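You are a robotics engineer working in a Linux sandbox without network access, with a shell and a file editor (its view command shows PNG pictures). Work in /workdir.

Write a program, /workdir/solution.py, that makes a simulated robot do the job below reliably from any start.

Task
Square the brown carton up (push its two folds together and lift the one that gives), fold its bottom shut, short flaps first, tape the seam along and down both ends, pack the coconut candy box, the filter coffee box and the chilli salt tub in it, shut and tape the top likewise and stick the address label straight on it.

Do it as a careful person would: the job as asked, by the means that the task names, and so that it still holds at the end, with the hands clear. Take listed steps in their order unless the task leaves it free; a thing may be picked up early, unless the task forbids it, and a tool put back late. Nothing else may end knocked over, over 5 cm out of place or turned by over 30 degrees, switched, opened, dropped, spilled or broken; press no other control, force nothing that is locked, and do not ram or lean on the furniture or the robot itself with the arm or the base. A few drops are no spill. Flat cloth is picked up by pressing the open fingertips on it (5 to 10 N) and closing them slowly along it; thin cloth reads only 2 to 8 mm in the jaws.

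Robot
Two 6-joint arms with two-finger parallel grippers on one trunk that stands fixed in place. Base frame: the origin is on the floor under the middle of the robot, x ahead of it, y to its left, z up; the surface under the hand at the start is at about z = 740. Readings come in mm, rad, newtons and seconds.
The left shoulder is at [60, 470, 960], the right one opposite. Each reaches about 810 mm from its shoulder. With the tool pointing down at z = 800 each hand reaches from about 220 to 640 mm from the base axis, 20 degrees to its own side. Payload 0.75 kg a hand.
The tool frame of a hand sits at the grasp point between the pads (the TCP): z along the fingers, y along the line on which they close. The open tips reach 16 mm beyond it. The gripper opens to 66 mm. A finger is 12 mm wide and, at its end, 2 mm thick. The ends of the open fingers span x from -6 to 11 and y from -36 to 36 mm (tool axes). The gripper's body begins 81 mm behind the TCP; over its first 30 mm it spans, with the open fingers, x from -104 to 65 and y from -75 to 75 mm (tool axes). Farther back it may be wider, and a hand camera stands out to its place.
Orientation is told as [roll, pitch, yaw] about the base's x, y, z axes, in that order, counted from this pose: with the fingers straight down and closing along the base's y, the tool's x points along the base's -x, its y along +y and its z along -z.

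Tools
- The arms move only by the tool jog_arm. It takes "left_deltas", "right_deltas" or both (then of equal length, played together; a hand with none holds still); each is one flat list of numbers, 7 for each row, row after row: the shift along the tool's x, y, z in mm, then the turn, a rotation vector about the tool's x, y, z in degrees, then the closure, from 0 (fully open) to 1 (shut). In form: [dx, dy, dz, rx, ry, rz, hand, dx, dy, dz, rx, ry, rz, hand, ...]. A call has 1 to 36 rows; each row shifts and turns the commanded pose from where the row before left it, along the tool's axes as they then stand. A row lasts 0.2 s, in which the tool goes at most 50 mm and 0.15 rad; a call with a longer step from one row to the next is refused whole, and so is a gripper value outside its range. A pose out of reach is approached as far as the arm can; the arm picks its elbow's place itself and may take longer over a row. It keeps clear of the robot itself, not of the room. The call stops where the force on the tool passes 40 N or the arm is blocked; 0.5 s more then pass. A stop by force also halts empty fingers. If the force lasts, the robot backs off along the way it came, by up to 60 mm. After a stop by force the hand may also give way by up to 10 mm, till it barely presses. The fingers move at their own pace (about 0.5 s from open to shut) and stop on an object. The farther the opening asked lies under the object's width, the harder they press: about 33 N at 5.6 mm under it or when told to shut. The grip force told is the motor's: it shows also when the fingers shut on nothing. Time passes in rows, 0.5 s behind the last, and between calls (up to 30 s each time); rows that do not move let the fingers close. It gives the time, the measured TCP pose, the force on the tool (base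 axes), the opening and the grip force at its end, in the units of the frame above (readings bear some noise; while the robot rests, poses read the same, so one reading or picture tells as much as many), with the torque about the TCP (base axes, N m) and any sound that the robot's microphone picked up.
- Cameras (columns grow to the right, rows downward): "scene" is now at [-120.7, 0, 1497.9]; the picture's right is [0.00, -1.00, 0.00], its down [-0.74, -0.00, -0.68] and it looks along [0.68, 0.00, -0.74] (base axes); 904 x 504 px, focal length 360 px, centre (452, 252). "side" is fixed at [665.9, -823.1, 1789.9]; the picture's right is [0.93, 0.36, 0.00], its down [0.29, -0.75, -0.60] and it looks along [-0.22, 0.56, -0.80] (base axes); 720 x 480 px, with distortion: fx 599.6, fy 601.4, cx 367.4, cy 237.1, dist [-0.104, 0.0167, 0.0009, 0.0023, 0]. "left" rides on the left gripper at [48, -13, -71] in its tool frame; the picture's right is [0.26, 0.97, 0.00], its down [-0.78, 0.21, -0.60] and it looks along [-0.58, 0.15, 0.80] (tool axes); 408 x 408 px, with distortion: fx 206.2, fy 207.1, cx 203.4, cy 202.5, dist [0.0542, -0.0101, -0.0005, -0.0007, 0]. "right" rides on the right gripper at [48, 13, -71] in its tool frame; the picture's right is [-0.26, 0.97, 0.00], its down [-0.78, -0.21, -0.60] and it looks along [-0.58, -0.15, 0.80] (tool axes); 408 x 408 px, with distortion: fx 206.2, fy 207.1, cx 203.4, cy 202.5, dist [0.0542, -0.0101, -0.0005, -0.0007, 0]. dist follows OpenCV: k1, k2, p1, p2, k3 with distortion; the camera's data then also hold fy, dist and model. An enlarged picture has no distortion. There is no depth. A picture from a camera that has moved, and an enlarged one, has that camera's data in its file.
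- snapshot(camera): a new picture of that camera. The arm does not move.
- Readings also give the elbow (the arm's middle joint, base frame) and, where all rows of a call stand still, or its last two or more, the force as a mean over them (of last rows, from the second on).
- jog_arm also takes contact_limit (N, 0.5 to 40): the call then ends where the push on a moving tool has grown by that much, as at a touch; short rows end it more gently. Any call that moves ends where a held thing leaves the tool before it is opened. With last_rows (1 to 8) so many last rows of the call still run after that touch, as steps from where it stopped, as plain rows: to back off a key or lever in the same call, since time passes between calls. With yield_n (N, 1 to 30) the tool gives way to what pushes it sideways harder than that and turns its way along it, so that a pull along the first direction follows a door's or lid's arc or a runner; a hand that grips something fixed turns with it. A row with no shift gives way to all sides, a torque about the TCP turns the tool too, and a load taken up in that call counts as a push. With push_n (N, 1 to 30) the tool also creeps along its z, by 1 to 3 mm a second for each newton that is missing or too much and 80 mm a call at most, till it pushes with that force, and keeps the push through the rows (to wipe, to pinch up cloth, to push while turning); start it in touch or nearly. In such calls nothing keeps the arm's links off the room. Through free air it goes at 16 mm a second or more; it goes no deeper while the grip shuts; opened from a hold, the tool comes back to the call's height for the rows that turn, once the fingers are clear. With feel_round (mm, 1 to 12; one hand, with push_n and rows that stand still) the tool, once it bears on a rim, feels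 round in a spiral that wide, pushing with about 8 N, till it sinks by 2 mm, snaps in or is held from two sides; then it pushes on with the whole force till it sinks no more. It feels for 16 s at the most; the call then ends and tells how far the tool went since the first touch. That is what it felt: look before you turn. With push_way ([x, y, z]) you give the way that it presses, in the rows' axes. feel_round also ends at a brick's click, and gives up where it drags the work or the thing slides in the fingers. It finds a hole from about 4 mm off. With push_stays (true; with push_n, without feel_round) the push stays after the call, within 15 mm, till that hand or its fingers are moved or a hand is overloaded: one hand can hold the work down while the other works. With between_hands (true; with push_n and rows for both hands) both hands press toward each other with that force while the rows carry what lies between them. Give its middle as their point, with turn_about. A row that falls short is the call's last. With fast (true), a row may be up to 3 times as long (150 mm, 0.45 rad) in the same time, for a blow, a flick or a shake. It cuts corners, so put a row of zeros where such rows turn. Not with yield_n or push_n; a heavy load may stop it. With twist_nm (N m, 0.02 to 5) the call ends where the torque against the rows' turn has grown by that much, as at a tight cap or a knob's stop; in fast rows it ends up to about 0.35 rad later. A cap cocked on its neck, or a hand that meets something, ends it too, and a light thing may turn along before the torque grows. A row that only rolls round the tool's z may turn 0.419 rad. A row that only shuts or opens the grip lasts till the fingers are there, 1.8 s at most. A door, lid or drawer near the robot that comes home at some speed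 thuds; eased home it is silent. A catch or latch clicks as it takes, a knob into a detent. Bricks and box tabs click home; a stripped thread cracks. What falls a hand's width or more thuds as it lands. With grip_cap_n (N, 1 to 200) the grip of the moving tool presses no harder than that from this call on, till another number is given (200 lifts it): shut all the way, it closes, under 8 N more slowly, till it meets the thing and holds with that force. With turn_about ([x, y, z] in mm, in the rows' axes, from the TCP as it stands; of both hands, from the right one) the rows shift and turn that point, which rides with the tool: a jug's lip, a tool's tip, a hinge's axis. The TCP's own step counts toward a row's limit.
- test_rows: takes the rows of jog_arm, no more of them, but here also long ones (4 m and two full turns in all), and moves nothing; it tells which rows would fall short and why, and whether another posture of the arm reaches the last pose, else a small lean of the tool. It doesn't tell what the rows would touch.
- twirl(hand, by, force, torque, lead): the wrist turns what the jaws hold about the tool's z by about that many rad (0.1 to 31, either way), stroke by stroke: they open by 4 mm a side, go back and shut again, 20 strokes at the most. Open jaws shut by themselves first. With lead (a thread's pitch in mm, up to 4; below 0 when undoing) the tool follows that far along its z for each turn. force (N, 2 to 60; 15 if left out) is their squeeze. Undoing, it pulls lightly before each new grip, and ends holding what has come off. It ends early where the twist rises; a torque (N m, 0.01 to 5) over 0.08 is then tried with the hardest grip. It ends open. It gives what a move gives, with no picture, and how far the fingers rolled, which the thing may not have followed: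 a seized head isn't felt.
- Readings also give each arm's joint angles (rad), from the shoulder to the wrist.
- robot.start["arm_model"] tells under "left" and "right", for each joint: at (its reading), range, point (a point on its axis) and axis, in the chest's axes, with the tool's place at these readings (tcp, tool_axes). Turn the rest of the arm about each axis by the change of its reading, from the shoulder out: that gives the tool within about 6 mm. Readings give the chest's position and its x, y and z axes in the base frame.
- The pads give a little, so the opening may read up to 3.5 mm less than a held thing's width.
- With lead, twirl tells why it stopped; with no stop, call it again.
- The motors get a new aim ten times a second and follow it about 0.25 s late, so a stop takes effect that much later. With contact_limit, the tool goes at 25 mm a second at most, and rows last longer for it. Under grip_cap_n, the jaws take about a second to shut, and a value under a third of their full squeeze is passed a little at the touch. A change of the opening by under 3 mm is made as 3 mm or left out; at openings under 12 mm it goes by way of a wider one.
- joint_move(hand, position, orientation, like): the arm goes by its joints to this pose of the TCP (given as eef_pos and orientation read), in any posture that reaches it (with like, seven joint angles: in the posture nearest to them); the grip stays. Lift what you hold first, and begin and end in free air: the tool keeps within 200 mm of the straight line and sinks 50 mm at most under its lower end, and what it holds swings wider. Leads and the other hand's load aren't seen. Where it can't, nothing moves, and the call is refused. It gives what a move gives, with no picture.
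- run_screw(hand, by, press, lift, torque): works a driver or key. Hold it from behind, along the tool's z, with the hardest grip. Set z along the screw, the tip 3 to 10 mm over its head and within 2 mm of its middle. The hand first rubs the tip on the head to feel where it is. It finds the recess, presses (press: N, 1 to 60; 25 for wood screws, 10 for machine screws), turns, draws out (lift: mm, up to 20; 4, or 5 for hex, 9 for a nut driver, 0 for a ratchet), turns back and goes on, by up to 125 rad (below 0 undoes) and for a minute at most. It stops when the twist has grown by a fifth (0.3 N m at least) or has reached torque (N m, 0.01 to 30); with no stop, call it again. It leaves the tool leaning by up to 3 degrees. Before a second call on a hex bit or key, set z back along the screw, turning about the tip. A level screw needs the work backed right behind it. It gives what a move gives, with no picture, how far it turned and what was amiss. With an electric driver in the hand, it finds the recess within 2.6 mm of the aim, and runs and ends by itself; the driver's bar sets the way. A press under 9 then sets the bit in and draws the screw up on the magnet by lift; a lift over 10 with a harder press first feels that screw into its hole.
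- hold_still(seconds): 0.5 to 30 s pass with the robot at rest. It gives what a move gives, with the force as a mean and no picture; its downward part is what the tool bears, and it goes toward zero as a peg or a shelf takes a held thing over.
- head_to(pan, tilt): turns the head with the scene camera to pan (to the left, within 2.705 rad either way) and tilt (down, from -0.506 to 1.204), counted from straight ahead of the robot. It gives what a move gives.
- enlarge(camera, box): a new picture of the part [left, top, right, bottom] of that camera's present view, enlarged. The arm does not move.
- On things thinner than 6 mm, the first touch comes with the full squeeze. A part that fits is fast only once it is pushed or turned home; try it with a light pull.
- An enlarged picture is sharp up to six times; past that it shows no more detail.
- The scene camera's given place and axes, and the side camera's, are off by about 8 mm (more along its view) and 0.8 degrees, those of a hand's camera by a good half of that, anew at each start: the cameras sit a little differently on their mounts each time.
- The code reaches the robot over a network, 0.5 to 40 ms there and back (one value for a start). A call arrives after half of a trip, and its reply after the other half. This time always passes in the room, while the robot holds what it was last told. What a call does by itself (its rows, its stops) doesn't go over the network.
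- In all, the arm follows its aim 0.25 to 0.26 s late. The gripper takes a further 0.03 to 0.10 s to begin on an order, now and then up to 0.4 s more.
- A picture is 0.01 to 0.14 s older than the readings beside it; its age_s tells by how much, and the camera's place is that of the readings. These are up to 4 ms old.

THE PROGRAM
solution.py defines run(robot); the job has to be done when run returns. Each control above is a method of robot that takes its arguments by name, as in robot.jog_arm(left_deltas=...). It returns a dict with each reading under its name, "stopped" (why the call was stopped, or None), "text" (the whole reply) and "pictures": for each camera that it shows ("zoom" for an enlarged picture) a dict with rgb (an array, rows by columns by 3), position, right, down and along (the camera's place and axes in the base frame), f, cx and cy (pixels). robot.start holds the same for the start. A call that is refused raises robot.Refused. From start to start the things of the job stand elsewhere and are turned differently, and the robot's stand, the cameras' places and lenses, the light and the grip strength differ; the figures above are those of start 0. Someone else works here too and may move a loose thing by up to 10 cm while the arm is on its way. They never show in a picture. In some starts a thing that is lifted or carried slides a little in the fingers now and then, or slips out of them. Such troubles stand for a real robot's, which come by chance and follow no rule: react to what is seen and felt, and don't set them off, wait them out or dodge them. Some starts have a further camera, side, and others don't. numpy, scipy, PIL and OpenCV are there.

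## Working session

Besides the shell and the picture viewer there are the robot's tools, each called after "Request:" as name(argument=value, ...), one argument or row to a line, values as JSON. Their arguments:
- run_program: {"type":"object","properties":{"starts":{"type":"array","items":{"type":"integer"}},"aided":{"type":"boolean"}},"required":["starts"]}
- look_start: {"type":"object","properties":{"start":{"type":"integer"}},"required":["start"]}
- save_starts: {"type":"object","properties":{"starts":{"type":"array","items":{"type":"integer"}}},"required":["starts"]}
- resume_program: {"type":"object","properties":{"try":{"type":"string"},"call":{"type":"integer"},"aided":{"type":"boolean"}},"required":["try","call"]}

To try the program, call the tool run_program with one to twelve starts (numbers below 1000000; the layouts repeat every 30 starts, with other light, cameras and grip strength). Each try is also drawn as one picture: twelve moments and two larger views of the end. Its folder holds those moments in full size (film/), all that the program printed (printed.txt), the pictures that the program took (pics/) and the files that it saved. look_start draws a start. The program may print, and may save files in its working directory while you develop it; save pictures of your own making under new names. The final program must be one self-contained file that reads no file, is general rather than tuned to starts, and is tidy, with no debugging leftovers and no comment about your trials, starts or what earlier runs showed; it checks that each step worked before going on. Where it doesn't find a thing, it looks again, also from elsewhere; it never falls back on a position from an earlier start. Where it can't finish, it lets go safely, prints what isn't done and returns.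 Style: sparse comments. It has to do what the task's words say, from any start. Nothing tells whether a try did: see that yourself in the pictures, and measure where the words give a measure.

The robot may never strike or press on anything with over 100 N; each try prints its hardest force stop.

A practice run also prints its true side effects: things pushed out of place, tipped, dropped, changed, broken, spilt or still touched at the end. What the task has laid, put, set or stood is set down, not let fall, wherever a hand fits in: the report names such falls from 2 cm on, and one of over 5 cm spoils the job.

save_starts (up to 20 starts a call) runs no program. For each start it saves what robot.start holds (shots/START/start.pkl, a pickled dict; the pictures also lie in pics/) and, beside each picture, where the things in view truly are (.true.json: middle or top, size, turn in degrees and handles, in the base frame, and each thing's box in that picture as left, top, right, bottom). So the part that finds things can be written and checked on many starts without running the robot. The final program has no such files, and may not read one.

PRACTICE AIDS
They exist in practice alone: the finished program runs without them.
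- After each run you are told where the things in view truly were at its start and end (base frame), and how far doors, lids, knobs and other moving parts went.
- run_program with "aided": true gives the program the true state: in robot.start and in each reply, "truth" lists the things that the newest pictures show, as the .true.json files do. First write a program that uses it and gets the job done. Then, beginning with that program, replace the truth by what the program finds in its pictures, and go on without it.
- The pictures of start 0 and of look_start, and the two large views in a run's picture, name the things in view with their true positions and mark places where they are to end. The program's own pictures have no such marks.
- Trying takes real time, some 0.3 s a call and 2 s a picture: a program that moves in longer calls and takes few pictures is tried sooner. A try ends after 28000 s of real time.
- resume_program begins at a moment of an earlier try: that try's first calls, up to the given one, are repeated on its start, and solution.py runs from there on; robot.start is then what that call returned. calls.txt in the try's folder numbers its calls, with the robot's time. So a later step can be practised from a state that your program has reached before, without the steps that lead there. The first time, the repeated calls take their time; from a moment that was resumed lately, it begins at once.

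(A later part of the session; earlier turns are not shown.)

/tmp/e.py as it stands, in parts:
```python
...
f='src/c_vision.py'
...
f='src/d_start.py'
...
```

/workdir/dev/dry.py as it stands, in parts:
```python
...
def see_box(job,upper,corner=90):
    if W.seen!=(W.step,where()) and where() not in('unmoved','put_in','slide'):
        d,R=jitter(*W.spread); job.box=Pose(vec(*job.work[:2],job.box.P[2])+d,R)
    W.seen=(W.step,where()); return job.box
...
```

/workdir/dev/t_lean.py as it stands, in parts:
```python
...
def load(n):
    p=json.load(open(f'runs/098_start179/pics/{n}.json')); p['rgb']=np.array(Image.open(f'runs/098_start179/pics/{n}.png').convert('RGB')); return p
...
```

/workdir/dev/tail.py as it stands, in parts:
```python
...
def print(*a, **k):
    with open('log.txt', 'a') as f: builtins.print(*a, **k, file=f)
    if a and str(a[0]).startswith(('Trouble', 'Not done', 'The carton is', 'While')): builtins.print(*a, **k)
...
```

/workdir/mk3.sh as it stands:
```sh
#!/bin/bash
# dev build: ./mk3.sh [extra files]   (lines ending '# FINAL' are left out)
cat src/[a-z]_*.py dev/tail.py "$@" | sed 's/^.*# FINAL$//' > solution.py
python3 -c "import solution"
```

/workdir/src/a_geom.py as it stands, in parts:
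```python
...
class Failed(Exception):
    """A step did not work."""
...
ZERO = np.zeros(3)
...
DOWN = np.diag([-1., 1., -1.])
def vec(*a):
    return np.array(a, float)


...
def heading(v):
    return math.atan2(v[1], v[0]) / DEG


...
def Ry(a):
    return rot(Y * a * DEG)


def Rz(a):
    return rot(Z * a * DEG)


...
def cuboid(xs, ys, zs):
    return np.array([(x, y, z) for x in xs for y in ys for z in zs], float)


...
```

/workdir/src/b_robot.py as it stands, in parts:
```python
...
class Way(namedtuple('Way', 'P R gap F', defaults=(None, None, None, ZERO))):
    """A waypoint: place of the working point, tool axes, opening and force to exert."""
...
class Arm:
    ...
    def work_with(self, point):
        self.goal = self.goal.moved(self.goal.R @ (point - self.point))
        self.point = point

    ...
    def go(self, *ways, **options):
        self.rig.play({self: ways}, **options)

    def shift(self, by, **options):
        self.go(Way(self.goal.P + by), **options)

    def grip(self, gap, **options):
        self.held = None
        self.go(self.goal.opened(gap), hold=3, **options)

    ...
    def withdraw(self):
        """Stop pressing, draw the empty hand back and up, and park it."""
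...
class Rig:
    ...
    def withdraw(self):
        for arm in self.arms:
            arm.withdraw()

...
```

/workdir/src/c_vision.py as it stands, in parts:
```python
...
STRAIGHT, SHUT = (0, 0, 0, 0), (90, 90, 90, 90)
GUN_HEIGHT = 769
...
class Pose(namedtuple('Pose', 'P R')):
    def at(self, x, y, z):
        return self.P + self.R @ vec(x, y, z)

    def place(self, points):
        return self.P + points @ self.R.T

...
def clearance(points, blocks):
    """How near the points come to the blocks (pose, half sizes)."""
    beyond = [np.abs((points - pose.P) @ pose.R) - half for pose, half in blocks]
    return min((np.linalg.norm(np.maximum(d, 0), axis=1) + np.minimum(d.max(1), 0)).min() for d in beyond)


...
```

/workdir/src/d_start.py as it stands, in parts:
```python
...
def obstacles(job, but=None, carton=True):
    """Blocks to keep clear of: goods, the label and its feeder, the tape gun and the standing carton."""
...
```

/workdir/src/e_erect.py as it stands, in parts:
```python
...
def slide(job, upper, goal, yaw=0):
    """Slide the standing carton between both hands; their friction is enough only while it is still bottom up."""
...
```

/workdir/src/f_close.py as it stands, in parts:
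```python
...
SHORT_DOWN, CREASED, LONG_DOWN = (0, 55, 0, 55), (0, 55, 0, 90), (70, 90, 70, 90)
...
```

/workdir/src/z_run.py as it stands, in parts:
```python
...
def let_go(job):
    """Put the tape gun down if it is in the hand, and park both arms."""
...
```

```bash
cd /workdir && cat src/h_pack.py src/i_label.py
```

```text
# ---------------------------------------------------------------- packing

BITE, PACKING_DIP, FLOOR = 16, 65, -SHORT_HINGE

# The right end stays empty, for the short flap there is bent far in.
Slot = namedtuple('Slot', 'x y azimuth roll offset')
SLOTS = {CANDY.name: Slot(27, 48, 0, 14, 14), TUB.name: Slot(-49, -10, 180, 0, 0), COFFEE.name: Slot(32, -10, 0, 0, 0)}


def footprint(good, pose):
    return pose.place(cuboid(np.linspace(-.5, .5, 7) * good.length, np.linspace(-.5, .5, 3) * good.width, (0,)))


class Grasp(namedtuple('Grasp', 'good turn dip offset')):
    """How the fingers take a good across its width."""

    def on(self, pose, up=0, gap=OPEN):
        P = pose.at(*Rz(self.turn) @ vec(self.offset, 0, self.good.height / 2 - BITE))
        return Way(P + Z * up, pose.R @ aimed(self.turn, self.dip), gap)


def grasps(job, good, pose, dips, offset=0):
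    """The grasps that have room, the roomiest first."""
    options = [Grasp(good, turn, dip, offset) for dip in dips for turn in range(0, 360, 30 if good.axis == 'z' else 180)]
    rooms = {g: min(clearance(hand_points(g.on(pose, up)), obstacles(job, good)) for up in (0, 30, 60)) for g in options}
    return sorted((g for g in options if rooms[g] > 1), key=lambda g: -min(rooms[g], 8))


def into_carton(job, grasp, pose):
    box, (x, y, azimuth, roll, _) = job.box, SLOTS[grasp.good.name]
    R = box.R @ Rx(roll) @ aimed(azimuth, PACKING_DIP)
    low = FLOOR + grasp.good.height - BITE + 2 + roll / 3
    stops = (x / 2, y / 3, 185), (x * .7, y / 2, 100), (x * .9, y / 2, 30), (x, y, low + 20), (x, y, low)
    lifted = grasp.on(pose, 90, 0)
    beside = box.at(10, 205, 185) if pose.P[1] > box.P[1] + 205 else vec(*pose.P[:2], box.P[2] + 185)
    return [lifted, Way(beside, lifted.towards(Way(ZERO, R), 2)[0].R, 0)] + [Way(box.at(*stop), R, 0) for stop in stops]


def looking_in(job, good):
    azimuth = SLOTS[good.name].azimuth
    return Way(job.box.at(15 * cos(azimuth), 0, 180), aimed(azimuth - 10, 103), OPEN)


def packing_grasp(job, good, pose):
    for grasp in grasps(job, good, pose, (PACKING_DIP,), SLOTS[good.name].offset):
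        ways = [grasp.on(pose, 90), grasp.on(pose), *into_carton(job, grasp, pose), looking_in(job, good)]
        if job.right.best_posture(ways)[0] > .08:
            return grasp


def plan_handover(job, good):
    """A grasp for the left hand and a free place where the right hand can take the good."""
    pose, blocks = job.goods[good], obstacles(job, good)
    options = [g for g in grasps(job, good, pose, (85, 70, 55, 45))
               if job.left.best_posture([g.on(pose, 90), g.on(pose)])[0] > .08]
    places = [(x, y, yaw) for x in range(300, 521, 25) for y in range(-20, 171, 25) for yaw in (0, 30, 60) if x > job.edge + 50]
    for x, y, yaw in sorted(places, key=lambda p: math.hypot(p[0] - job.work[0], p[1] - 50) + abs(p[2] - 30)):
        there = Pose(vec(x, y, pose.P[2]), Rz(yaw))
        if not options or clearance(footprint(good, there), blocks) < 22 or not packing_grasp(job, good, there):
            continue
        for grasp in options:
            for turn in (0, -60) if good.axis == 'z' else (0, 180):
                place = Pose(there.P, there.R @ Rz(turn - grasp.turn))
                ways = [grasp.on(pose, 90), grasp.on(pose), grasp.on(pose, 90), grasp.on(place, 90), grasp.on(place)]
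                if clearance(hand_points(ways[-1]), blocks) > 5 and job.left.best_posture(ways)[0] > .08:
                    return grasp, place


def in_place(arm, good, pose, leeway):
    seen, quality = fit_good(arm.look(), good, [(*pose.P[:2], pose.yaw)], TABLE, ['table'])
    print('close', arm.side, good.colour, (seen.P - pose.P).round(1)[:2], round(wrap(seen.yaw - pose.yaw), 1), round(quality, 2), truth_good(arm, good, pose))  # DEV
    return quality > .5 and norm(seen.P - pose.P) < leeway and abs(wrap(seen.yaw - pose.yaw)) < .6 * leeway


def has_in_fingers(arm, good):
    return min(abs(arm.gap + 1.5 - size) for size in (good.width, good.height)) < 4


def pick(job, arm, grasp, entry, onward):
    """Take the good, if the hand's camera still finds it in its place."""
    good, pose = grasp.good, job.goods[grasp.good]
    arm.enter([entry.opened(OPEN), grasp.on(pose, 90), grasp.on(pose)] + onward)
    arm.go(grasp.on(pose, 90), grasp.on(pose, 42), step=20)
    if not in_place(arm, good, pose, 23):
        raise Failed(f'the {good.name} has been moved')
    arm.go(grasp.on(pose, 26), grasp.on(pose, 8), step=8)
    if arm.now.P[2] - arm.goal.P[2] < 5:
        arm.go(grasp.on(pose), step=8)
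        arm.grip(0, grip_cap_n=10)
    print('gripped', grasp[1:], lags(job))  # DEV
    if not has_in_fingers(arm, good) or not in_place(arm, good, pose, 38):
        arm.grip(OPEN)
        raise Failed(f'the {good.name} is not well in the fingers')


@contextmanager
def carrying(arm, good, ways):
    """Let go of the good afterwards; if it got no farther than half way, take it back to its place first."""
    start = arm.goal
    arm.load = TIP, Z * 1.2
    arm.mind(good.name)
    try:
        yield
    except Failed:
        if arm.held and arm.now.P[2] > ways[-1].P[2] + 25:
            arm.go(Way(vec(*arm.now.P[:2], ways[1].P[2])), ways[1], ways[0], start, step=15)
        raise
    finally:
        print('carried', lags(arm), truth_good(arm, good, Pose(ways[-1].P, np.eye(3))), truth_box(arm)[:30])  # DEV
        arm.load = ZERO, ZERO
        arm.grip(min(OPEN, max(arm.gap, good.width) + 12))


def put_in(job, grasp, pose):
    right, good = job.right, grasp.good
    ways = into_carton(job, grasp, pose)
    pick(job, right, grasp, ways[1], ways + [looking_in(job, good)])
    job.carried = good
    with carrying(right, good, ways):
        right.go(*ways[:3], step=22)
        see_box(job, STRAIGHT)
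        ways = into_carton(job, grasp, pose)
        if right.room(right.plan, ways[2:]) < 0:
            raise Failed('the carton has been moved out of reach')
        right.go(*ways[2:-2], step=22)
        right.go(*ways[-2:], step=12)
        if has_in_fingers(right, good):
            job.packed, job.carried = job.packed + [good], None
    right.go(*[way.opened(right.goal.gap) for way in ways[-2:1:-1]], step=20)
    if job.carried:
        look_inside(job, good)


def hand_over(job, grasp, place):
    left, good = job.left, grasp.good
    ways = [grasp.on(job.goods[good], 90, 0)] + [grasp.on(place, up, 0) for up in (90, 15, -1)]
    pick(job, left, grasp, ways[0], ways)
    job.goods[good] = place
    with carrying(left, good, ways):
        left.go(*ways[:-2], step=22)
        left.go(*ways[-2:], step=12)
    left.shift(Z * 90, step=20)


def drag(job, good):
    """Slide a good that is hemmed in to where it has more room, under the fingertips."""
    left, pose, blocks = job.left, job.goods[good], obstacles(job, good)

    def worth(shift):
        rooms = [clearance(footprint(good, pose) + shift * u, blocks) for u in (.25, .5, .75, 1)]
        end = pose.P + shift
        free = min(rooms) > 0 and end[0] > job.edge + 50
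        return free, min(rooms[-1], 70) - norm(end[:2] - (job.work[0], 170)) / 5

    shift = max((Rz(a) @ X * length for a in range(0, 360, 20) for length in (45, 90)), key=worth)
    top = Way(pose.at(0, 0, good.height / 2), aimed(heading(pose.P - SHOULDER['left']), 62), 16)
    path = [top.moved(Z * 15), top.pushing(-Z * 5), top.moved(shift).pushing(unit(shift) * 2 - Z * 5), top.moved(shift + Z * 20)]
    left.enter([top.moved(Z * 90)] + path)
    left.go(*path, step=10)


def look_inside(job, good):
    """Count the good as packed if the carton shows more of its colour from above than the others account for."""
    right, box, view = job.right, job.box, looking_in(job, good)
    if right.parked:
        right.enter([view.moved(Z * 20), view])
    right.go(view)
    sight = right.look()
    Image.fromarray(sight.rgb).save(f'in{job.rig.n}.png')  # DEV

    def colour(g):
        return 'green' if g.colour == 'green' else 'warm'

    def top(g):
        return g.length * g.width * (math.pi / 4 if g.axis == 'z' else 1)

    inside = sight.draw([box.place(cuboid((-80, 80), (-110, 110), (FLOOR, FLOOR + 55)))]) > 0
    shown = sum(area for area, _ in sight.blobs(sight.colour(colour(good)) & inside, box.P[2] + FLOOR + 40, 300))
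    print('inside', good.colour, round(shown), [round(top(g)) for g in job.packed + [good]], truth_good(job, good, box))  # DEV
    if shown > sum(top(g) for g in job.packed if colour(g) == colour(good)) + .4 * top(good):
        job.packed.append(good)
    job.carried = None


def pack_next(job):
    """Pack the first good that can be got at, or bring it nearer to that."""
    for good, pose in job.goods.items():
        if grasp := packing_grasp(job, good, pose):
            return put_in(job, grasp, pose)
        if plan := plan_handover(job, good):
            return hand_over(job, *plan)
    drag(job, next(iter(job.goods)))


def pack(job):
    if job.carried:
        see_box(job, STRAIGHT)
        look_inside(job, job.carried)
    for _ in range(12):
        job.rig.withdraw()
        if len(job.packed) == len(GOODS):
            return
        centred(job, STRAIGHT)
        see_label(job)
        see_goods(job)
        pack_next(job)
    raise Failed('the goods did not get into the carton')


# ---------------------------------------------------------------- the label

def pinching(label, x, z, dip, gap=0):
    """The fingers above and below the near end of a label at that pose."""
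    return Way(label.at(x, 0, z), label.R @ aimed(0, dip) @ Rz(90), gap)


def label_place(box):
    return Pose(box.at(-39, 0, LID), box.R @ Rz(-90))


def laying(place):
    """The drooping end touches first, and stays where it is while the rest comes down."""
    return [pinching(place, *s) for s in ((-100, 110, 8), (-36, 58, 8), (-36, 32, 8), (-39, 12, 28))]


def take_label(job, label):
    left = job.left
    path = [pinching(label, *s) for s in ((-95, 90, 30, 26), (-80, -3, 24, 26), (-42, -3, 24, 26), (-45, 35, 24), (-60, 110, 15))]
    left.enter(path + laying(label_place(job.box)))
    left.go(path[1], step=20)
    share = job.rig.look(label.P, 240).share([label.place(LABEL)], 'white')
    print('label share', round(share, 2))  # DEV
    if share < .45:
        raise Failed('the label has been moved')
    left.go(path[2], step=10)
    left.grip(0, grip_cap_n=200)
    print('pinch', lags(job), truth_label(job, label))  # DEV
    left.go(path[3], step=10)
    left.go(path[4], step=20)


def fetch_label(job):
    """Bring the label over the carton, from its feeder unless the fingers are shut on it already."""
    left, pinched = job.left, not job.left.goal.gap
    box = see_box(job, SHUT) if pinched else centred(job, SHUT)
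    try:
        label = see_label(job)
    except Failed:
        if not pinched:
            raise
        left.enter(laying(label_place(box)))
    else:
        take_label(job, label)
    left.go(*laying(label_place(box))[:2], step=20, hold=3)


def find_held_label(sight, way):
    """The pose that the label in the fingers would have if it lay level."""
    level = Pose(way.P, Rz(heading(way.R[:, 2])))

    def pose(along, aside, yaw):
        return Pose(level.at(0, aside, 0), level.R @ Rz(yaw)).at(42 + along, 0, 0), level.R @ Rz(yaw)

    def shape(along, aside, yaw, droop):
        P, R = pose(along, aside, yaw)
        start, parts = P - R @ vec(57, 0, -2), []
        for dip in (8, 8 + droop * .7, 8 + droop):
            parts.append(Pose(start, R @ Ry(dip)).place(cuboid((0, 38), (-38, 38), (0,))))
            start = start + R @ Ry(dip) @ X * 38
        return parts

    x, quality = sight.fit([(shape, ['white'], ['card', 'table'])], [(0, 0, yaw, 30) for yaw in (-20, 0, 20)], (4, 4, 4, 8))
    print('held label', x.round(1), round(quality, 2))  # DEV
    if quality < .8:
        raise Failed('the label is not seen in the fingers')
    return x


def stick_label(job):
    rig, left, right = job.rig, job.left, job.right

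    def pressing(x, z=0, force=0, gap=36):
        place = label_place(job.box)
        return Way(place.at(x, 0, z), place.R @ aimed(180, 65), gap, -Z * force)

    def dab(x):
        right.go(pressing(x, 20), pressing(x), pressing(x, 0, 12), step=12, hold=3)
        print('dab', lags(job), truth_label(job, place))  # DEV
        right.go(pressing(x), pressing(x, 20), step=12)

    rig.withdraw()
    fetch_label(job)
    right.enter([pressing(110, 90), pressing(38, 25), pressing(-45)])
    box = see_box(job, SHUT)
    place = label_place(box)
    along, aside, yaw, _ = find_held_label(rig.look(left.now.P + vec(0, -45, -15), 220), left.now)
    R = place.R @ Rz(-yaw)
    hand = Pose(place.at(-42 - along, 0, 0) + R @ vec(42, -aside, 0), R)
    print(truth_label(job, place))  # DEV
    path = laying(hand)
    left.go(*path[1:], step=8, turn=.06)
    print('laid', lags(job), truth_label(job, place))  # DEV
    dab(38)
    dab(4)
    left.go(path[-1].moved(Z * 3).opened(12), hold=3)
    left.go(pinching(hand, -80, 24, 28, 12), pinching(hand, -150, 80, 28, 12), step=12)
    dab(-38)
    hold = holding_flaps(box).moved(box.R @ Y * 14)
    left.go(hold.moved(vec(0, 40, 70)), hold.moved(Z * 15), hold, hold.pushing(-Z * 20), step=20)
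    for gap in (16, 56):
        right.go(pressing(-48, 15, 0, gap), pressing(-48, 0, 0, gap), pressing(-48, 0, 6, gap), pressing(48, 0, 6, gap),
                 pressing(48, 0, 0, gap), pressing(48, 20, 0, gap), step=12)
        print('wiped', lags(job), truth_label(job, place), truth_box(job)[:34])  # DEV
    rig.withdraw()
    check_label(job)


def check_label(job):
    place = label_place(see_box(job, SHUT))
    label = search(job.rig, lambda sight: find_label(sight, place.P[2], lambda p: norm(p - place.P[:2]) < 60), place.P)
    print('label at', ((label.P - place.P) @ job.box.R).round(1), round(wrap(label.yaw - place.yaw, 180), 1), truth_label(job, place))  # DEV
    shot(job, 'end', job.box.at(0, 0, 30), 300)  # DEV
    if abs(wrap(label.yaw - place.yaw, 180)) > 8:
        raise Failed('the label is not straight')
```

```bash
cd /workdir && cat > dev/shove.py <<'E'


def shove(job, upper, label):
    rng = np.random.default_rng(int(job.gun_home.P[0] * 1000) + job.done)
    if rng.random() < .25: return
    job.rig.withdraw()
    box = see_box(job, upper)
    for _ in range(200):
        d = Rz(rng.uniform(0, 360)) @ X * rng.uniform(45, 95)
        P, yaw = job.work + d, rng.uniform(-18, 18)
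        pts = Pose(P + Z * 25, Rz(yaw)).place(cuboid(range(-85, 86, 17), range(-115, 116, 23), (0,)))
        if pts[:, 0].min() > job.edge - 5 and clearance(pts, obstacles(job, carton=False)) > 25: break
    try:
        slide(job, upper, P, yaw)
    except Failed as e:
        print('SHOVE failed', e); let_go(job)
    print('SHOVED', label, d.round(), round(yaw), (see_box(job, upper).P - job.work).round()[:2], round(job.box.yaw))
    job.box = box


def shoving(f, upper):
    def step(job):
        if not job.tries: shove(job, upper, f.__name__)
        f(job)
    step.__name__ = f.__name__
    return step


_put_gun_back = put_gun_back
LEANED = []
def put_gun_back(job):
    if LEANED: return _put_gun_back(job)
    LEANED.append(1)
    rng = np.random.default_rng(int(job.gun_home.P[0] * 1000))
    right = job.right
    home = Pose(vec(rng.uniform(245, 270), rng.uniform(-450, -415), GUN_HEIGHT), Rz(rng.uniform(-40, -5)))
    if job.edge > 290: return _put_gun_back(job)
    lean = max(heading(job.gun.R[::-2, 0]), 10) + 20
    right.work_with(ZERO)
    def way(pitch, slant, up=0):
        P = home.at(141, -17, -29) + home.R @ Ry(pitch) @ vec(-235, 0, 29)
        return Way(P + Z * up, home.R @ Ry(-slant) @ DOWN, 0)
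    right.go(way(70, lean, 70), way(70, lean, 20), turn=.1)
    right.load = Z * 60, Z * 3
    right.go(way(68, lean), way(55, 5), step=14)
    right.load = ZERO, ZERO
    right.grip(66)
    job.gun = None
    right.shift(Z * 60 + X * 30, step=25)
    print('LEANED', home.P.round(), round(home.yaw))
    raise Failed('leaned')


UPPERS = {3: STRAIGHT, 5: SHUT, 6: STRAIGHT, 7: STRAIGHT, 8: LONG_DOWN, 9: SHUT}
STEPS = [(n, shoving(f, UPPERS[i]) if i in UPPERS else f, t) for i, (n, f, t) in enumerate(STEPS)]
E
sed -i 's/rng.random() < .25/rng.random() < .3/' dev/shove.py; ./mk3.sh dev/shove.py; python3 - <<'E'
import pickle
print({k:round(v) for k,v in sorted(pickle.load(open('/workdir/dev/edges.pkl','rb')).items())})
E
```

```text
{0: 236, 1: 243, 2: 232, 3: 274, 4: 279, 5: 232, 6: 266, 7: 240, 8: 278, 9: 277, 10: 272, 11: 320, 12: 224, 13: 250, 14: 241, 15: 264, 16: 272, 17: 267, 18: 268, 19: 232, 20: 257, 21: 261, 22: 270, 23: 280, 24: 271, 25: 241, 26: 274, 27: 242, 28: 253, 29: 277}
```

Request:
run_program(
  starts=[29,24,12,20,7,11],
  aided=true,
)

```text
start 29: the program ran to its end; ended at 564 s after 494 calls; force stops 0; side effects: none; picture: runs/100_start29/film.png
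truly, at the start (base frame, mm): brown carton middle [387.0, -74.0, 742.0], turned -76.0 degrees; coconut candy box middle [374.0, 114.0, 757.0], turned 177.0 degrees; brown carton inside top [344.0, -85.0, 823.0], turned -76.0 degrees; filter coffee box middle [495.0, 301.0, 760.0], turned -157.0 degrees; chilli salt tub middle [333.0, 241.0, 763.0], turned -171.0 degrees; address label middle [539.0, 176.0, 815.0], turned -87.0 degrees; brown carton left bottom flap middle [295.0, -66.0, 748.0], turned to 0.0 degrees (shut 90.0, open 0.0); brown carton front bottom flap middle [298.0, -96.0, 742.0], turned to 0.0 degrees (shut 90.0, open 0.0); brown carton left wall middle [380.0, -45.0, 748.0], turned to 2.0 degrees (shut 90.0, open 0.0); brown carton back bottom flap middle [337.0, -252.0, 751.0], turned to 0.0 degrees (shut 90.0, open 0.0); brown carton back wall middle [425.0, -230.0, 751.0], turned to 178.0 degrees (shut 90.0, open 0.0); brown carton left top flap middle [465.0, -24.0, 748.0], turned to 0.0 degrees (shut 90.0, open 0.0); brown carton front top flap middle [476.0, -52.0, 742.0], turned to 0.0 degrees (shut 90.0, open 0.0); brown carton back top flap middle [514.0, -208.0, 751.0], turned to 0.0 degrees (shut 90.0, open 0.0); label feeder middle [565.0, 177.0, 777.0], turned -87.0 degrees
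truly, at the end (base frame, mm): brown carton middle [464.0, -119.0, 792.0], turned -81.0 degrees; coconut candy box middle [374.0, 114.0, 757.0], turned 177.0 degrees; brown carton inside top [383.0, -131.0, 748.0], turned -81.0 degrees; filter coffee box middle [495.0, 301.0, 760.0], turned -157.0 degrees; chilli salt tub middle [333.0, 241.0, 763.0], turned -171.0 degrees; address label middle [539.0, 176.0, 815.0], turned -87.0 degrees
truly, parts that move: brown carton left bottom flap turns from 90 (shut) to 0 (open) degrees: 0 at the start, 0 to 105.9 on the way, 90 at the end; brown carton front bottom flap turns from 90 (shut) to 0 (open) degrees: 0 at the start, 0 to 90.3 on the way, 90.3 at the end; brown carton left wall turns from 90 (shut) to 0 (open) degrees: 2 at the start, 2 to 135 on the way, 90.9 at the end; brown carton back bottom flap turns from 90 (shut) to 0 (open) degrees: 0 at the start, 0 to 90.7 on the way, 90.2 at the end; brown carton back wall turns from 90 (shut) to 0 (open) degrees: 178 at the start, 45 to 178 on the way, 89.1 at the end; brown carton left top flap turns from 90 (shut) to 0 (open) degrees: 0 at the start, 0 to 0 on the way, 0 at the end; brown carton front top flap turns from 90 (shut) to 0 (open) degrees: 0 at the start, -0.4 to 1.3 on the way, 0.6 at the end; brown carton back top flap turns from 90 (shut) to 0 (open) degrees: 0 at the start, -0.1 to 1.6 on the way, 0.6 at the end
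Trouble taping the bottom: leaned.
Trouble packing the goods: the left arm has no way through [[410.0, 36.0, 894.0], [428.0, 8.0, 814.0], [432.0, -20.0, 814.0], [418.0, -22.0, 822.0], [418.0, -70.0, 822.0], [417.0, -119.0, 822.0], [417.0, -61.0, 884.0]].
Trouble packing the goods: the left arm has no way through [[410.0, 35.0, 894.0], [428.0, 7.0, 814.0], [432.0, -21.0, 814.0], [418.0, -22.0, 822.0], [418.0, -70.0, 822.0], [417.0, -119.0, 822.0], [417.0, -61.0, 884.0]].
Trouble packing the goods: the left arm has no way through [[411.0, 35.0, 894.0], [429.0, 7.0, 814.0], [432.0, -21.0, 814.0], [418.0, -23.0, 822.0], [418.0, -71.0, 822.0], [417.0, -119.0, 822.0], [417.0, -61.0, 884.0]].
Trouble packing the goods: the left arm has no way through [[409.0, 35.0, 894.0], [427.0, 7.0, 814.0], [431.0, -20.0, 814.0], [417.0, -22.0, 822.0], [417.0, -70.0, 822.0], [417.0, -119.0, 822.0], [417.0, -61.0, 884.0]].
Trouble packing the goods: the left arm has no way through [[411.0, 35.0, 894.0], [429.0, 7.0, 814.0], [432.0, -21.0, 814.0], [418.0, -23.0, 822.0], [418.0, -71.0, 822.0], [417.0, -119.0, 822.0], [417.0, -61.0, 884.0]].
Not done: packing the goods, folding the top shut, taping the top, sticking the label on.

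start 24: the program ran to its end; ended at 513 s after 413 calls; force stops 0; side effects: parcel gun is still touched; picture: runs/100_start24/film.png
truly, at the start (base frame, mm): brown carton middle [436.0, -91.0, 742.0], turned -89.0 degrees; coconut candy box middle [429.0, 98.0, 757.0], turned 16.0 degrees; brown carton inside top [391.0, -92.0, 823.0], turned -89.0 degrees; filter coffee box middle [434.0, 245.0, 760.0], turned -141.0 degrees; chilli salt tub middle [316.0, 316.0, 763.0], turned 62.0 degrees; address label middle [587.0, 222.0, 815.0], turned -111.0 degrees; brown carton left bottom flap middle [348.0, -63.0, 748.0], turned to 0.0 degrees (shut 90.0, open 0.0); brown carton front bottom flap middle [344.0, -93.0, 742.0], turned to 0.0 degrees (shut 90.0, open 0.0); brown carton left wall middle [435.0, -61.0, 748.0], turned to 2.0 degrees (shut 90.0, open 0.0); brown carton back bottom flap middle [347.0, -253.0, 751.0], turned to 0.0 degrees (shut 90.0, open 0.0); brown carton back wall middle [439.0, -251.0, 751.0], turned to 178.0 degrees (shut 90.0, open 0.0); brown carton left top flap middle [523.0, -59.0, 748.0], turned to 0.0 degrees (shut 90.0, open 0.0); brown carton right bottom flap middle [352.0, -283.0, 745.0], turned to -0.0 degrees (shut 90.0, open 0.0); brown carton front top flap middle [527.0, -90.0, 742.0], turned to 0.0 degrees (shut 90.0, open 0.0); label feeder middle [611.0, 213.0, 777.0], turned -111.0 degrees; brown carton right wall middle [439.0, -281.0, 745.0], turned to 2.0 degrees (shut 90.0, open 0.0)
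truly, at the end (base frame, mm): brown carton middle [268.0, -210.0, 871.0], turned -90.0 degrees; coconut candy box middle [429.0, 98.0, 757.0], turned 16.0 degrees; brown carton inside top [349.0, -210.0, 916.0], turned -90.0 degrees; filter coffee box middle [434.0, 245.0, 760.0], turned -141.0 degrees; chilli salt tub middle [316.0, 316.0, 763.0], turned 62.0 degrees; address label middle [587.0, 222.0, 815.0], turned -111.0 degrees; brown carton right bottom flap middle [348.0, -280.0, 915.0], turned to 94.9 degrees (shut 90.0, open 0.0); brown carton right wall middle [350.0, -320.0, 871.0], turned to 91.5 degrees (shut 90.0, open 0.0); brown carton front bottom flap middle [308.0, -210.0, 922.0], turned to 90.4 degrees (shut 90.0, open 0.0); red tape gun middle [290.0, -424.0, 809.0], turned -20.0 degrees; brown carton back bottom flap middle [390.0, -206.0, 922.0], turned to 90.2 degrees (shut 90.0, open 0.0); brown carton back wall middle [431.0, -206.0, 871.0], turned to 88.5 degrees (shut 90.0, open 0.0); brown carton right top flap middle [349.0, -320.0, 784.0], turned to 0.1 degrees (shut 90.0, open 0.0); brown carton left bottom flap middle [350.0, -137.0, 918.0], turned to 90.1 degrees (shut 90.0, open 0.0)
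truly, parts that move: brown carton left bottom flap turns from 90 (shut) to 0 (open) degrees: 0 at the start, 0 to 106.2 on the way, 90.1 at the end; brown carton front bottom flap turns from 90 (shut) to 0 (open) degrees: 0 at the start, 0 to 90.4 on the way, 90.4 at the end; brown carton left wall turns from 90 (shut) to 0 (open) degrees: 2 at the start, 2 to 135 on the way, 91.5 at the end; brown carton back bottom flap turns from 90 (shut) to 0 (open) degrees: 0 at the start, 0 to 90.8 on the way, 90.2 at the end; brown carton back wall turns from 90 (shut) to 0 (open) degrees: 178 at the start, 45 to 178 on the way, 88.5 at the end; brown carton left top flap turns from 90 (shut) to 0 (open) degrees: 0 at the start, 0 to 0 on the way, -0 at the end; brown carton right bottom flap turns from 90 (shut) to 0 (open) degrees: -0 at the start, -0 to 157.8 on the way, 94.9 at the end; brown carton front top flap turns from 90 (shut) to 0 (open) degrees: 0 at the start, -1.2 to 2.8 on the way, 0.3 at the end
Trouble taping the bottom: leaned.
Trouble taping the bottom: a pose is out of reach.
Trouble taping the bottom: a pose is out of reach.
Trouble taping the bottom: the right arm has no way through [[195.0, -411.0, 923.0], [227.0, -399.0, 818.0], [227.0, -399.0, 818.0], [330.0, -488.0, 809.0], [330.0, -488.0, 759.0], [330.0, -488.0, 759.0], [359.0, -499.0, 854.0]].
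Trouble taping the bottom: a pose is out of reach.
Not done: taping the bottom, turning the carton upright, packing the goods, folding the top shut, taping the top, sticking the label on.

start 12: the program ran to its end; ended at 542 s after 424 calls; force stops 0; side effects: parcel gun is still touched; picture: runs/100_start12/film.png
truly, at the start (base frame, mm): brown carton middle [400.0, -120.0, 742.0], turned -90.0 degrees; coconut candy box middle [320.0, 60.0, 757.0], turned 0.0 degrees; brown carton inside top [355.0, -120.0, 823.0], turned -90.0 degrees; filter coffee box middle [437.0, 260.0, 760.0], turned 0.0 degrees; chilli salt tub middle [282.0, 302.0, 763.0], turned 103.0 degrees; address label middle [505.0, 160.0, 815.0], turned -90.0 degrees; brown carton left bottom flap middle [313.0, -90.0, 748.0], turned to 0.0 degrees (shut 90.0, open 0.0); brown carton front bottom flap middle [309.0, -120.0, 742.0], turned to 0.0 degrees (shut 90.0, open 0.0); brown carton left wall middle [400.0, -90.0, 748.0], turned to 2.0 degrees (shut 90.0, open 0.0); label feeder middle [531.0, 160.0, 777.0], turned -90.0 degrees; brown carton back bottom flap middle [309.0, -280.0, 751.0], turned to 0.0 degrees (shut 90.0, open 0.0); brown carton left top flap middle [487.0, -90.0, 748.0], turned to 0.0 degrees (shut 90.0, open 0.0); brown carton front top flap middle [491.0, -120.0, 742.0], turned to 0.0 degrees (shut 90.0, open 0.0); brown carton back wall middle [400.0, -280.0, 751.0], turned to 178.0 degrees (shut 90.0, open 0.0); brown carton right bottom flap middle [313.0, -310.0, 745.0], turned to -0.0 degrees (shut 90.0, open 0.0); brown carton right wall middle [400.0, -310.0, 745.0], turned to 2.0 degrees (shut 90.0, open 0.0)
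truly, at the end (base frame, mm): brown carton middle [272.0, -217.0, 871.0], turned -95.0 degrees; coconut candy box middle [320.0, 60.0, 757.0], turned 0.0 degrees; brown carton inside top [353.0, -224.0, 916.0], turned -95.0 degrees; filter coffee box middle [437.0, 260.0, 760.0], turned 0.0 degrees; chilli salt tub middle [282.0, 302.0, 763.0], turned 103.0 degrees; address label middle [505.0, 160.0, 815.0], turned -90.0 degrees; brown carton right bottom flap middle [347.0, -293.0, 915.0], turned to 95.1 degrees (shut 90.0, open 0.0); brown carton right wall middle [344.0, -333.0, 871.0], turned to 91.2 degrees (shut 90.0, open 0.0); brown carton front bottom flap middle [312.0, -220.0, 922.0], turned to 90.3 degrees (shut 90.0, open 0.0); brown carton back bottom flap middle [395.0, -224.0, 922.0], turned to 90.3 degrees (shut 90.0, open 0.0); brown carton back wall middle [435.0, -227.0, 871.0], turned to 88.8 degrees (shut 90.0, open 0.0); brown carton left bottom flap middle [360.0, -151.0, 918.0], turned to 90.0 degrees (shut 90.0, open 0.0); red tape gun middle [241.0, -498.0, 802.0], turned -68.0 degrees; brown carton right top flap middle [344.0, -333.0, 784.0], turned to 0.0 degrees (shut 90.0, open 0.0); brown carton left wall middle [363.0, -110.0, 871.0], turned to 91.2 degrees (shut 90.0, open 0.0); brown carton back top flap middle [435.0, -227.0, 780.0], turned to 0.8 degrees (shut 90.0, open 0.0)
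truly, parts that move: brown carton left bottom flap turns from 90 (shut) to 0 (open) degrees: 0 at the start, 0 to 106.5 on the way, 90 at the end; brown carton front bottom flap turns from 90 (shut) to 0 (open) degrees: 0 at the start, -1.5 to 90.3 on the way, 90.3 at the end; brown carton left wall turns from 90 (shut) to 0 (open) degrees: 2 at the start, 2 to 135 on the way, 91.2 at the end; brown carton back bottom flap turns from 90 (shut) to 0 (open) degrees: 0 at the start, -1.5 to 90.8 on the way, 90.3 at the end; brown carton left top flap turns from 90 (shut) to 0 (open) degrees: 0 at the start, 0 to 0 on the way, -0 at the end; brown carton front top flap turns from 90 (shut) to 0 (open) degrees: 0 at the start, -1.8 to 1.4 on the way, 0.5 at the end; brown carton back wall turns from 90 (shut) to 0 (open) degrees: 178 at the start, 45 to 178 on the way, 88.8 at the end; brown carton right bottom flap turns from 90 (shut) to 0 (open) degrees: -0 at the start, -0 to 158.2 on the way, 95.1 at the end
Trouble taping the bottom: leaned.
Trouble taping the bottom: a pose is out of reach.
Trouble taping the bottom: a pose is out of reach.
Trouble taping the bottom: a pose is out of reach.
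Trouble taping the bottom: a pose is out of reach.
Not done: taping the bottom, turning the carton upright, packing the goods, folding the top shut, taping the top, sticking the label on.

start 20: the program ran to its end; ended at 643 s after 551 calls; force stops 0; side effects: none; picture: runs/100_start20/film.png
truly, at the start (base frame, mm): brown carton middle [354.0, -7.0, 742.0], turned -80.0 degrees; coconut candy box middle [364.0, 169.0, 757.0], turned 8.0 degrees; brown carton inside top [311.0, -15.0, 823.0], turned -80.0 degrees; filter coffee box middle [436.0, 292.0, 760.0], turned 129.0 degrees; chilli salt tub middle [524.0, 111.0, 763.0], turned 138.0 degrees; address label middle [643.0, 207.0, 815.0], turned -98.0 degrees; brown carton left wall middle [349.0, 23.0, 748.0], turned to 2.0 degrees (shut 90.0, open 0.0); brown carton left bottom flap middle [263.0, 7.0, 748.0], turned to 0.0 degrees (shut 90.0, open 0.0); brown carton front bottom flap middle [265.0, -23.0, 742.0], turned to 0.0 degrees (shut 90.0, open 0.0); brown carton back wall middle [383.0, -164.0, 751.0], turned to 178.0 degrees (shut 90.0, open 0.0); brown carton back bottom flap middle [293.0, -181.0, 751.0], turned to 0.0 degrees (shut 90.0, open 0.0); brown carton left top flap middle [435.0, 38.0, 748.0], turned to 0.0 degrees (shut 90.0, open 0.0); brown carton front top flap middle [444.0, 9.0, 742.0], turned to 0.0 degrees (shut 90.0, open 0.0); brown carton back top flap middle [473.0, -148.0, 751.0], turned to 0.0 degrees (shut 90.0, open 0.0); label feeder middle [669.0, 203.0, 777.0], turned -98.0 degrees; leaflet middle [702.0, -138.0, 873.0], turned -90.0 degrees
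truly, at the end (base frame, mm): brown carton middle [531.0, -227.0, 792.0], turned -82.0 degrees; coconut candy box middle [364.0, 169.0, 757.0], turned 8.0 degrees; brown carton inside top [450.0, -239.0, 748.0], turned -82.0 degrees; filter coffee box middle [436.0, 292.0, 760.0], turned 129.0 degrees; chilli salt tub middle [524.0, 111.0, 763.0], turned 138.0 degrees; address label middle [643.0, 207.0, 815.0], turned -98.0 degrees; brown carton right top flap middle [467.0, -348.0, 880.0], turned to 0.0 degrees (shut 90.0, open 0.0); brown carton back top flap middle [370.0, -248.0, 884.0], turned to 1.2 degrees (shut 90.0, open 0.0); brown carton front top flap middle [532.0, -226.0, 884.0], turned to -0.7 degrees (shut 90.0, open 0.0); brown carton left top flap middle [434.0, -127.0, 880.0], turned to -0.0 degrees (shut 90.0, open 0.0)
truly, parts that move: brown carton left wall turns from 90 (shut) to 0 (open) degrees: 2 at the start, 2 to 135 on the way, 90.9 at the end; brown carton left bottom flap turns from 90 (shut) to 0 (open) degrees: 0 at the start, 0 to 106.3 on the way, 89.9 at the end; brown carton front bottom flap turns from 90 (shut) to 0 (open) degrees: 0 at the start, 0 to 90.3 on the way, 90.2 at the end; brown carton back wall turns from 90 (shut) to 0 (open) degrees: 178 at the start, 45 to 178 on the way, 89.1 at the end; brown carton back bottom flap turns from 90 (shut) to 0 (open) degrees: 0 at the start, 0 to 90.6 on the way, 90.2 at the end; brown carton left top flap turns from 90 (shut) to 0 (open) degrees: 0 at the start, 0 to 0 on the way, -0 at the end; brown carton front top flap turns from 90 (shut) to 0 (open) degrees: 0 at the start, -2.2 to 0.7 on the way, -0.7 at the end; brown carton back top flap turns from 90 (shut)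 to 0 (open) degrees: 0 at the start, -0.2 to 3.6 on the way, 1.2 at the end
Trouble taping the bottom: leaned.
Trouble packing the goods: the left arm has no way through [[477.0, -70.0, 894.0], [495.0, -98.0, 814.0], [499.0, -126.0, 814.0], [485.0, -128.0, 822.0], [451.0, -123.0, 822.0], [417.0, -119.0, 822.0], [417.0, -61.0, 884.0]].
Trouble packing the goods: the left arm has no way through [[476.0, -71.0, 894.0], [494.0, -98.0, 814.0], [498.0, -126.0, 814.0], [484.0, -128.0, 822.0], [451.0, -123.0, 822.0], [417.0, -119.0, 822.0], [417.0, -61.0, 884.0]].
Trouble packing the goods: the left arm has no way through [[476.0, -71.0, 894.0], [494.0, -98.0, 814.0], [498.0, -126.0, 814.0], [484.0, -128.0, 822.0], [451.0, -123.0, 822.0], [417.0, -119.0, 822.0], [417.0, -61.0, 884.0]].
Trouble packing the goods: the left arm has no way through [[476.0, -71.0, 894.0], [494.0, -98.0, 814.0], [498.0, -126.0, 814.0], [484.0, -128.0, 822.0], [451.0, -123.0, 822.0], [417.0, -119.0, 822.0], [417.0, -61.0, 884.0]].
Trouble packing the goods: the left arm has no way through [[476.0, -71.0, 894.0], [494.0, -98.0, 814.0], [498.0, -126.0, 814.0], [484.0, -128.0, 822.0], [451.0, -123.0, 822.0], [417.0, -119.0, 822.0], [417.0, -61.0, 884.0]].
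Not done: packing the goods, folding the top shut, taping the top, sticking the label on.

start 7: the program ran to its end; ended at 665 s after 480 calls; force stops 0; side effects: parcel gun is still touched; picture: runs/100_start7/film.png
truly, at the start (base frame, mm): brown carton middle [347.0, -118.0, 742.0], turned -95.0 degrees; coconut candy box middle [360.0, 52.0, 757.0], turned -9.0 degrees; brown carton inside top [303.0, -114.0, 823.0], turned -95.0 degrees; filter coffee box middle [318.0, 148.0, 760.0], turned -3.0 degrees; chilli salt tub middle [326.0, 280.0, 763.0], turned 38.0 degrees; address label middle [495.0, 152.0, 815.0], turned -95.0 degrees; label feeder middle [521.0, 150.0, 777.0], turned -95.0 degrees; brown carton left wall middle [350.0, -88.0, 748.0], turned to 2.0 degrees (shut 90.0, open 0.0); brown carton left bottom flap middle [263.0, -80.0, 748.0], turned to 0.0 degrees (shut 90.0, open 0.0); brown carton front bottom flap middle [256.0, -110.0, 742.0], turned to 0.0 degrees (shut 90.0, open 0.0); brown carton left top flap middle [437.0, -95.0, 748.0], turned to 0.0 degrees (shut 90.0, open 0.0); brown carton front top flap middle [438.0, -126.0, 742.0], turned to 0.0 degrees (shut 90.0, open 0.0); brown carton back wall middle [333.0, -277.0, 751.0], turned to 178.0 degrees (shut 90.0, open 0.0); brown carton back bottom flap middle [242.0, -269.0, 751.0], turned to 0.0 degrees (shut 90.0, open 0.0); brown carton back top flap middle [424.0, -285.0, 751.0], turned to 0.0 degrees (shut 90.0, open 0.0); leaflet middle [680.0, -169.0, 873.0], turned -88.0 degrees
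truly, at the end (base frame, mm): brown carton middle [273.0, -194.0, 871.0], turned -94.0 degrees; coconut candy box middle [360.0, 52.0, 757.0], turned -9.0 degrees; brown carton inside top [354.0, -200.0, 916.0], turned -94.0 degrees; filter coffee box middle [318.0, 148.0, 760.0], turned -3.0 degrees; chilli salt tub middle [326.0, 280.0, 763.0], turned 38.0 degrees; address label middle [495.0, 152.0, 815.0], turned -95.0 degrees; brown carton right bottom flap middle [348.0, -269.0, 916.0], turned to 92.6 degrees (shut 90.0, open 0.0); brown carton right wall middle [347.0, -309.0, 871.0], turned to 91.3 degrees (shut 90.0, open 0.0); brown carton back bottom flap middle [396.0, -199.0, 922.0], turned to 90.3 degrees (shut 90.0, open 0.0); brown carton front bottom flap middle [313.0, -197.0, 922.0], turned to 90.3 degrees (shut 90.0, open 0.0); red tape gun middle [319.0, -359.0, 799.0], turned 0.0 degrees; brown carton back wall middle [436.0, -202.0, 871.0], turned to 88.7 degrees (shut 90.0, open 0.0); brown carton right top flap middle [347.0, -309.0, 784.0], turned to 1.1 degrees (shut 90.0, open 0.0); brown carton left bottom flap middle [361.0, -127.0, 918.0], turned to 90.0 degrees (shut 90.0, open 0.0)
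truly, parts that move: brown carton left wall turns from 90 (shut) to 0 (open) degrees: 2 at the start, 2 to 135 on the way, 91.3 at the end; brown carton left bottom flap turns from 90 (shut) to 0 (open) degrees: 0 at the start, 0 to 107.1 on the way, 90 at the end; brown carton front bottom flap turns from 90 (shut) to 0 (open) degrees: 0 at the start, 0 to 90.3 on the way, 90.3 at the end; brown carton left top flap turns from 90 (shut) to 0 (open) degrees: 0 at the start, 0 to 0 on the way, -0 at the end; brown carton front top flap turns from 90 (shut) to 0 (open) degrees: 0 at the start, -1.8 to 0.8 on the way, -0 at the end; brown carton back wall turns from 90 (shut) to 0 (open) degrees: 178 at the start, 45 to 178 on the way, 88.7 at the end; brown carton back bottom flap turns from 90 (shut) to 0 (open) degrees: 0 at the start, 0 to 90.6 on the way, 90.3 at the end; brown carton back top flap turns from 90 (shut) to 0 (open) degrees: 0 at the start, -0.1 to 2.6 on the way, 0.8 at the end
Trouble taping the bottom: leaned.
Trouble taping the bottom: the tape gun does not lie free.
Trouble taping the bottom: the tape gun does not lie free.
Trouble taping the bottom: the tape gun does not lie free.
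Trouble taping the bottom: the tape gun does not lie free.
Not done: taping the bottom, turning the carton upright, packing the goods, folding the top shut, taping the top, sticking the label on.

start 11: the program ran to its end; ended at 663 s after 585 calls; force stops 0; side effects: none; picture: runs/100_start11/film.png
truly, at the start (base frame, mm): brown carton middle [447.0, -99.0, 742.0], turned -83.0 degrees; coconut candy box middle [392.0, 90.0, 757.0], turned -6.0 degrees; brown carton inside top [402.0, -104.0, 823.0], turned -83.0 degrees; filter coffee box middle [498.0, 270.0, 760.0], turned -174.0 degrees; chilli salt tub middle [526.0, 96.0, 763.0], turned -132.0 degrees; address label middle [658.0, 167.0, 815.0], turned -79.0 degrees; brown carton back bottom flap middle [376.0, -269.0, 751.0], turned to 0.0 degrees (shut 90.0, open 0.0); brown carton front bottom flap middle [356.0, -110.0, 742.0], turned to 0.0 degrees (shut 90.0, open 0.0); brown carton back wall middle [467.0, -257.0, 751.0], turned to 178.0 degrees (shut 90.0, open 0.0); brown carton left bottom flap middle [356.0, -80.0, 748.0], turned to 0.0 degrees (shut 90.0, open 0.0); brown carton left wall middle [443.0, -69.0, 748.0], turned to 2.0 degrees (shut 90.0, open 0.0); brown carton back top flap middle [557.0, -246.0, 751.0], turned to 0.0 degrees (shut 90.0, open 0.0); brown carton front top flap middle [537.0, -87.0, 742.0], turned to 0.0 degrees (shut 90.0, open 0.0); brown carton left top flap middle [530.0, -58.0, 748.0], turned to 0.0 degrees (shut 90.0, open 0.0); leaflet middle [764.0, -168.0, 873.0], turned -91.0 degrees
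truly, at the end (base frame, mm): brown carton middle [546.0, -181.0, 792.0], turned -93.0 degrees; coconut candy box middle [484.0, -124.0, 764.0], turned -3.0 degrees; brown carton inside top [464.0, -177.0, 748.0], turned -93.0 degrees; filter coffee box middle [498.0, -187.0, 766.0], turned 178.0 degrees; chilli salt tub middle [411.0, -178.0, 767.0], turned 78.0 degrees; address label middle [658.0, 167.0, 815.0], turned -79.0 degrees; brown carton right top flap middle [459.0, -290.0, 880.0], turned to 0.0 degrees (shut 90.0, open 0.0)
truly, parts that move: brown carton back bottom flap turns from 90 (shut) to 0 (open) degrees: 0 at the start, 0 to 90.6 on the way, 90.2 at the end; brown carton front bottom flap turns from 90 (shut) to 0 (open) degrees: 0 at the start, 0 to 90.3 on the way, 90.2 at the end; brown carton back wall turns from 90 (shut) to 0 (open) degrees: 178 at the start, 45 to 178 on the way, 90.7 at the end; brown carton left bottom flap turns from 90 (shut) to 0 (open) degrees: 0 at the start, 0 to 105.9 on the way, 89.9 at the end; brown carton left wall turns from 90 (shut) to 0 (open) degrees: 2 at the start, 2 to 135 on the way, 89.3 at the end; brown carton back top flap turns from 90 (shut) to 0 (open) degrees: 0 at the start, -0.7 to 2.3 on the way, 0.5 at the end; brown carton front top flap turns from 90 (shut) to 0 (open) degrees: 0 at the start, -0.8 to 2.1 on the way, -0.5 at the end; brown carton left top flap turns from 90 (shut) to 0 (open) degrees: 0 at the start, 0 to 0 on the way, -0 at the end
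Trouble packing the goods: the chilli salt tub has been moved.
Trouble folding the top shut: the left arm has no way through [[526.0, -28.0, 894.0], [538.0, -58.0, 814.0], [536.0, -86.0, 814.0], [522.0, -86.0, 822.0], [489.0, -102.0, 822.0], [457.0, -119.0, 822.0], [457.0, -61.0, 884.0]].
Trouble folding the top shut: the left arm has no way through [[524.0, -27.0, 894.0], [537.0, -58.0, 814.0], [535.0, -86.0, 814.0], [521.0, -85.0, 822.0], [489.0, -102.0, 822.0], [457.0, -119.0, 822.0], [457.0, -61.0, 884.0]].
Trouble folding the top shut: the left arm has no way through [[525.0, -27.0, 894.0], [537.0, -58.0, 814.0], [536.0, -86.0, 814.0], [522.0, -85.0, 822.0], [489.0, -102.0, 822.0], [457.0, -119.0, 822.0], [457.0, -61.0, 884.0]].
Trouble folding the top shut: the left arm has no way through [[524.0, -27.0, 894.0], [536.0, -58.0, 814.0], [535.0, -86.0, 814.0], [521.0, -85.0, 822.0], [489.0, -102.0, 822.0], [457.0, -119.0, 822.0], [457.0, -61.0, 884.0]].
Not done: folding the top shut, taping the top, sticking the label on.
```

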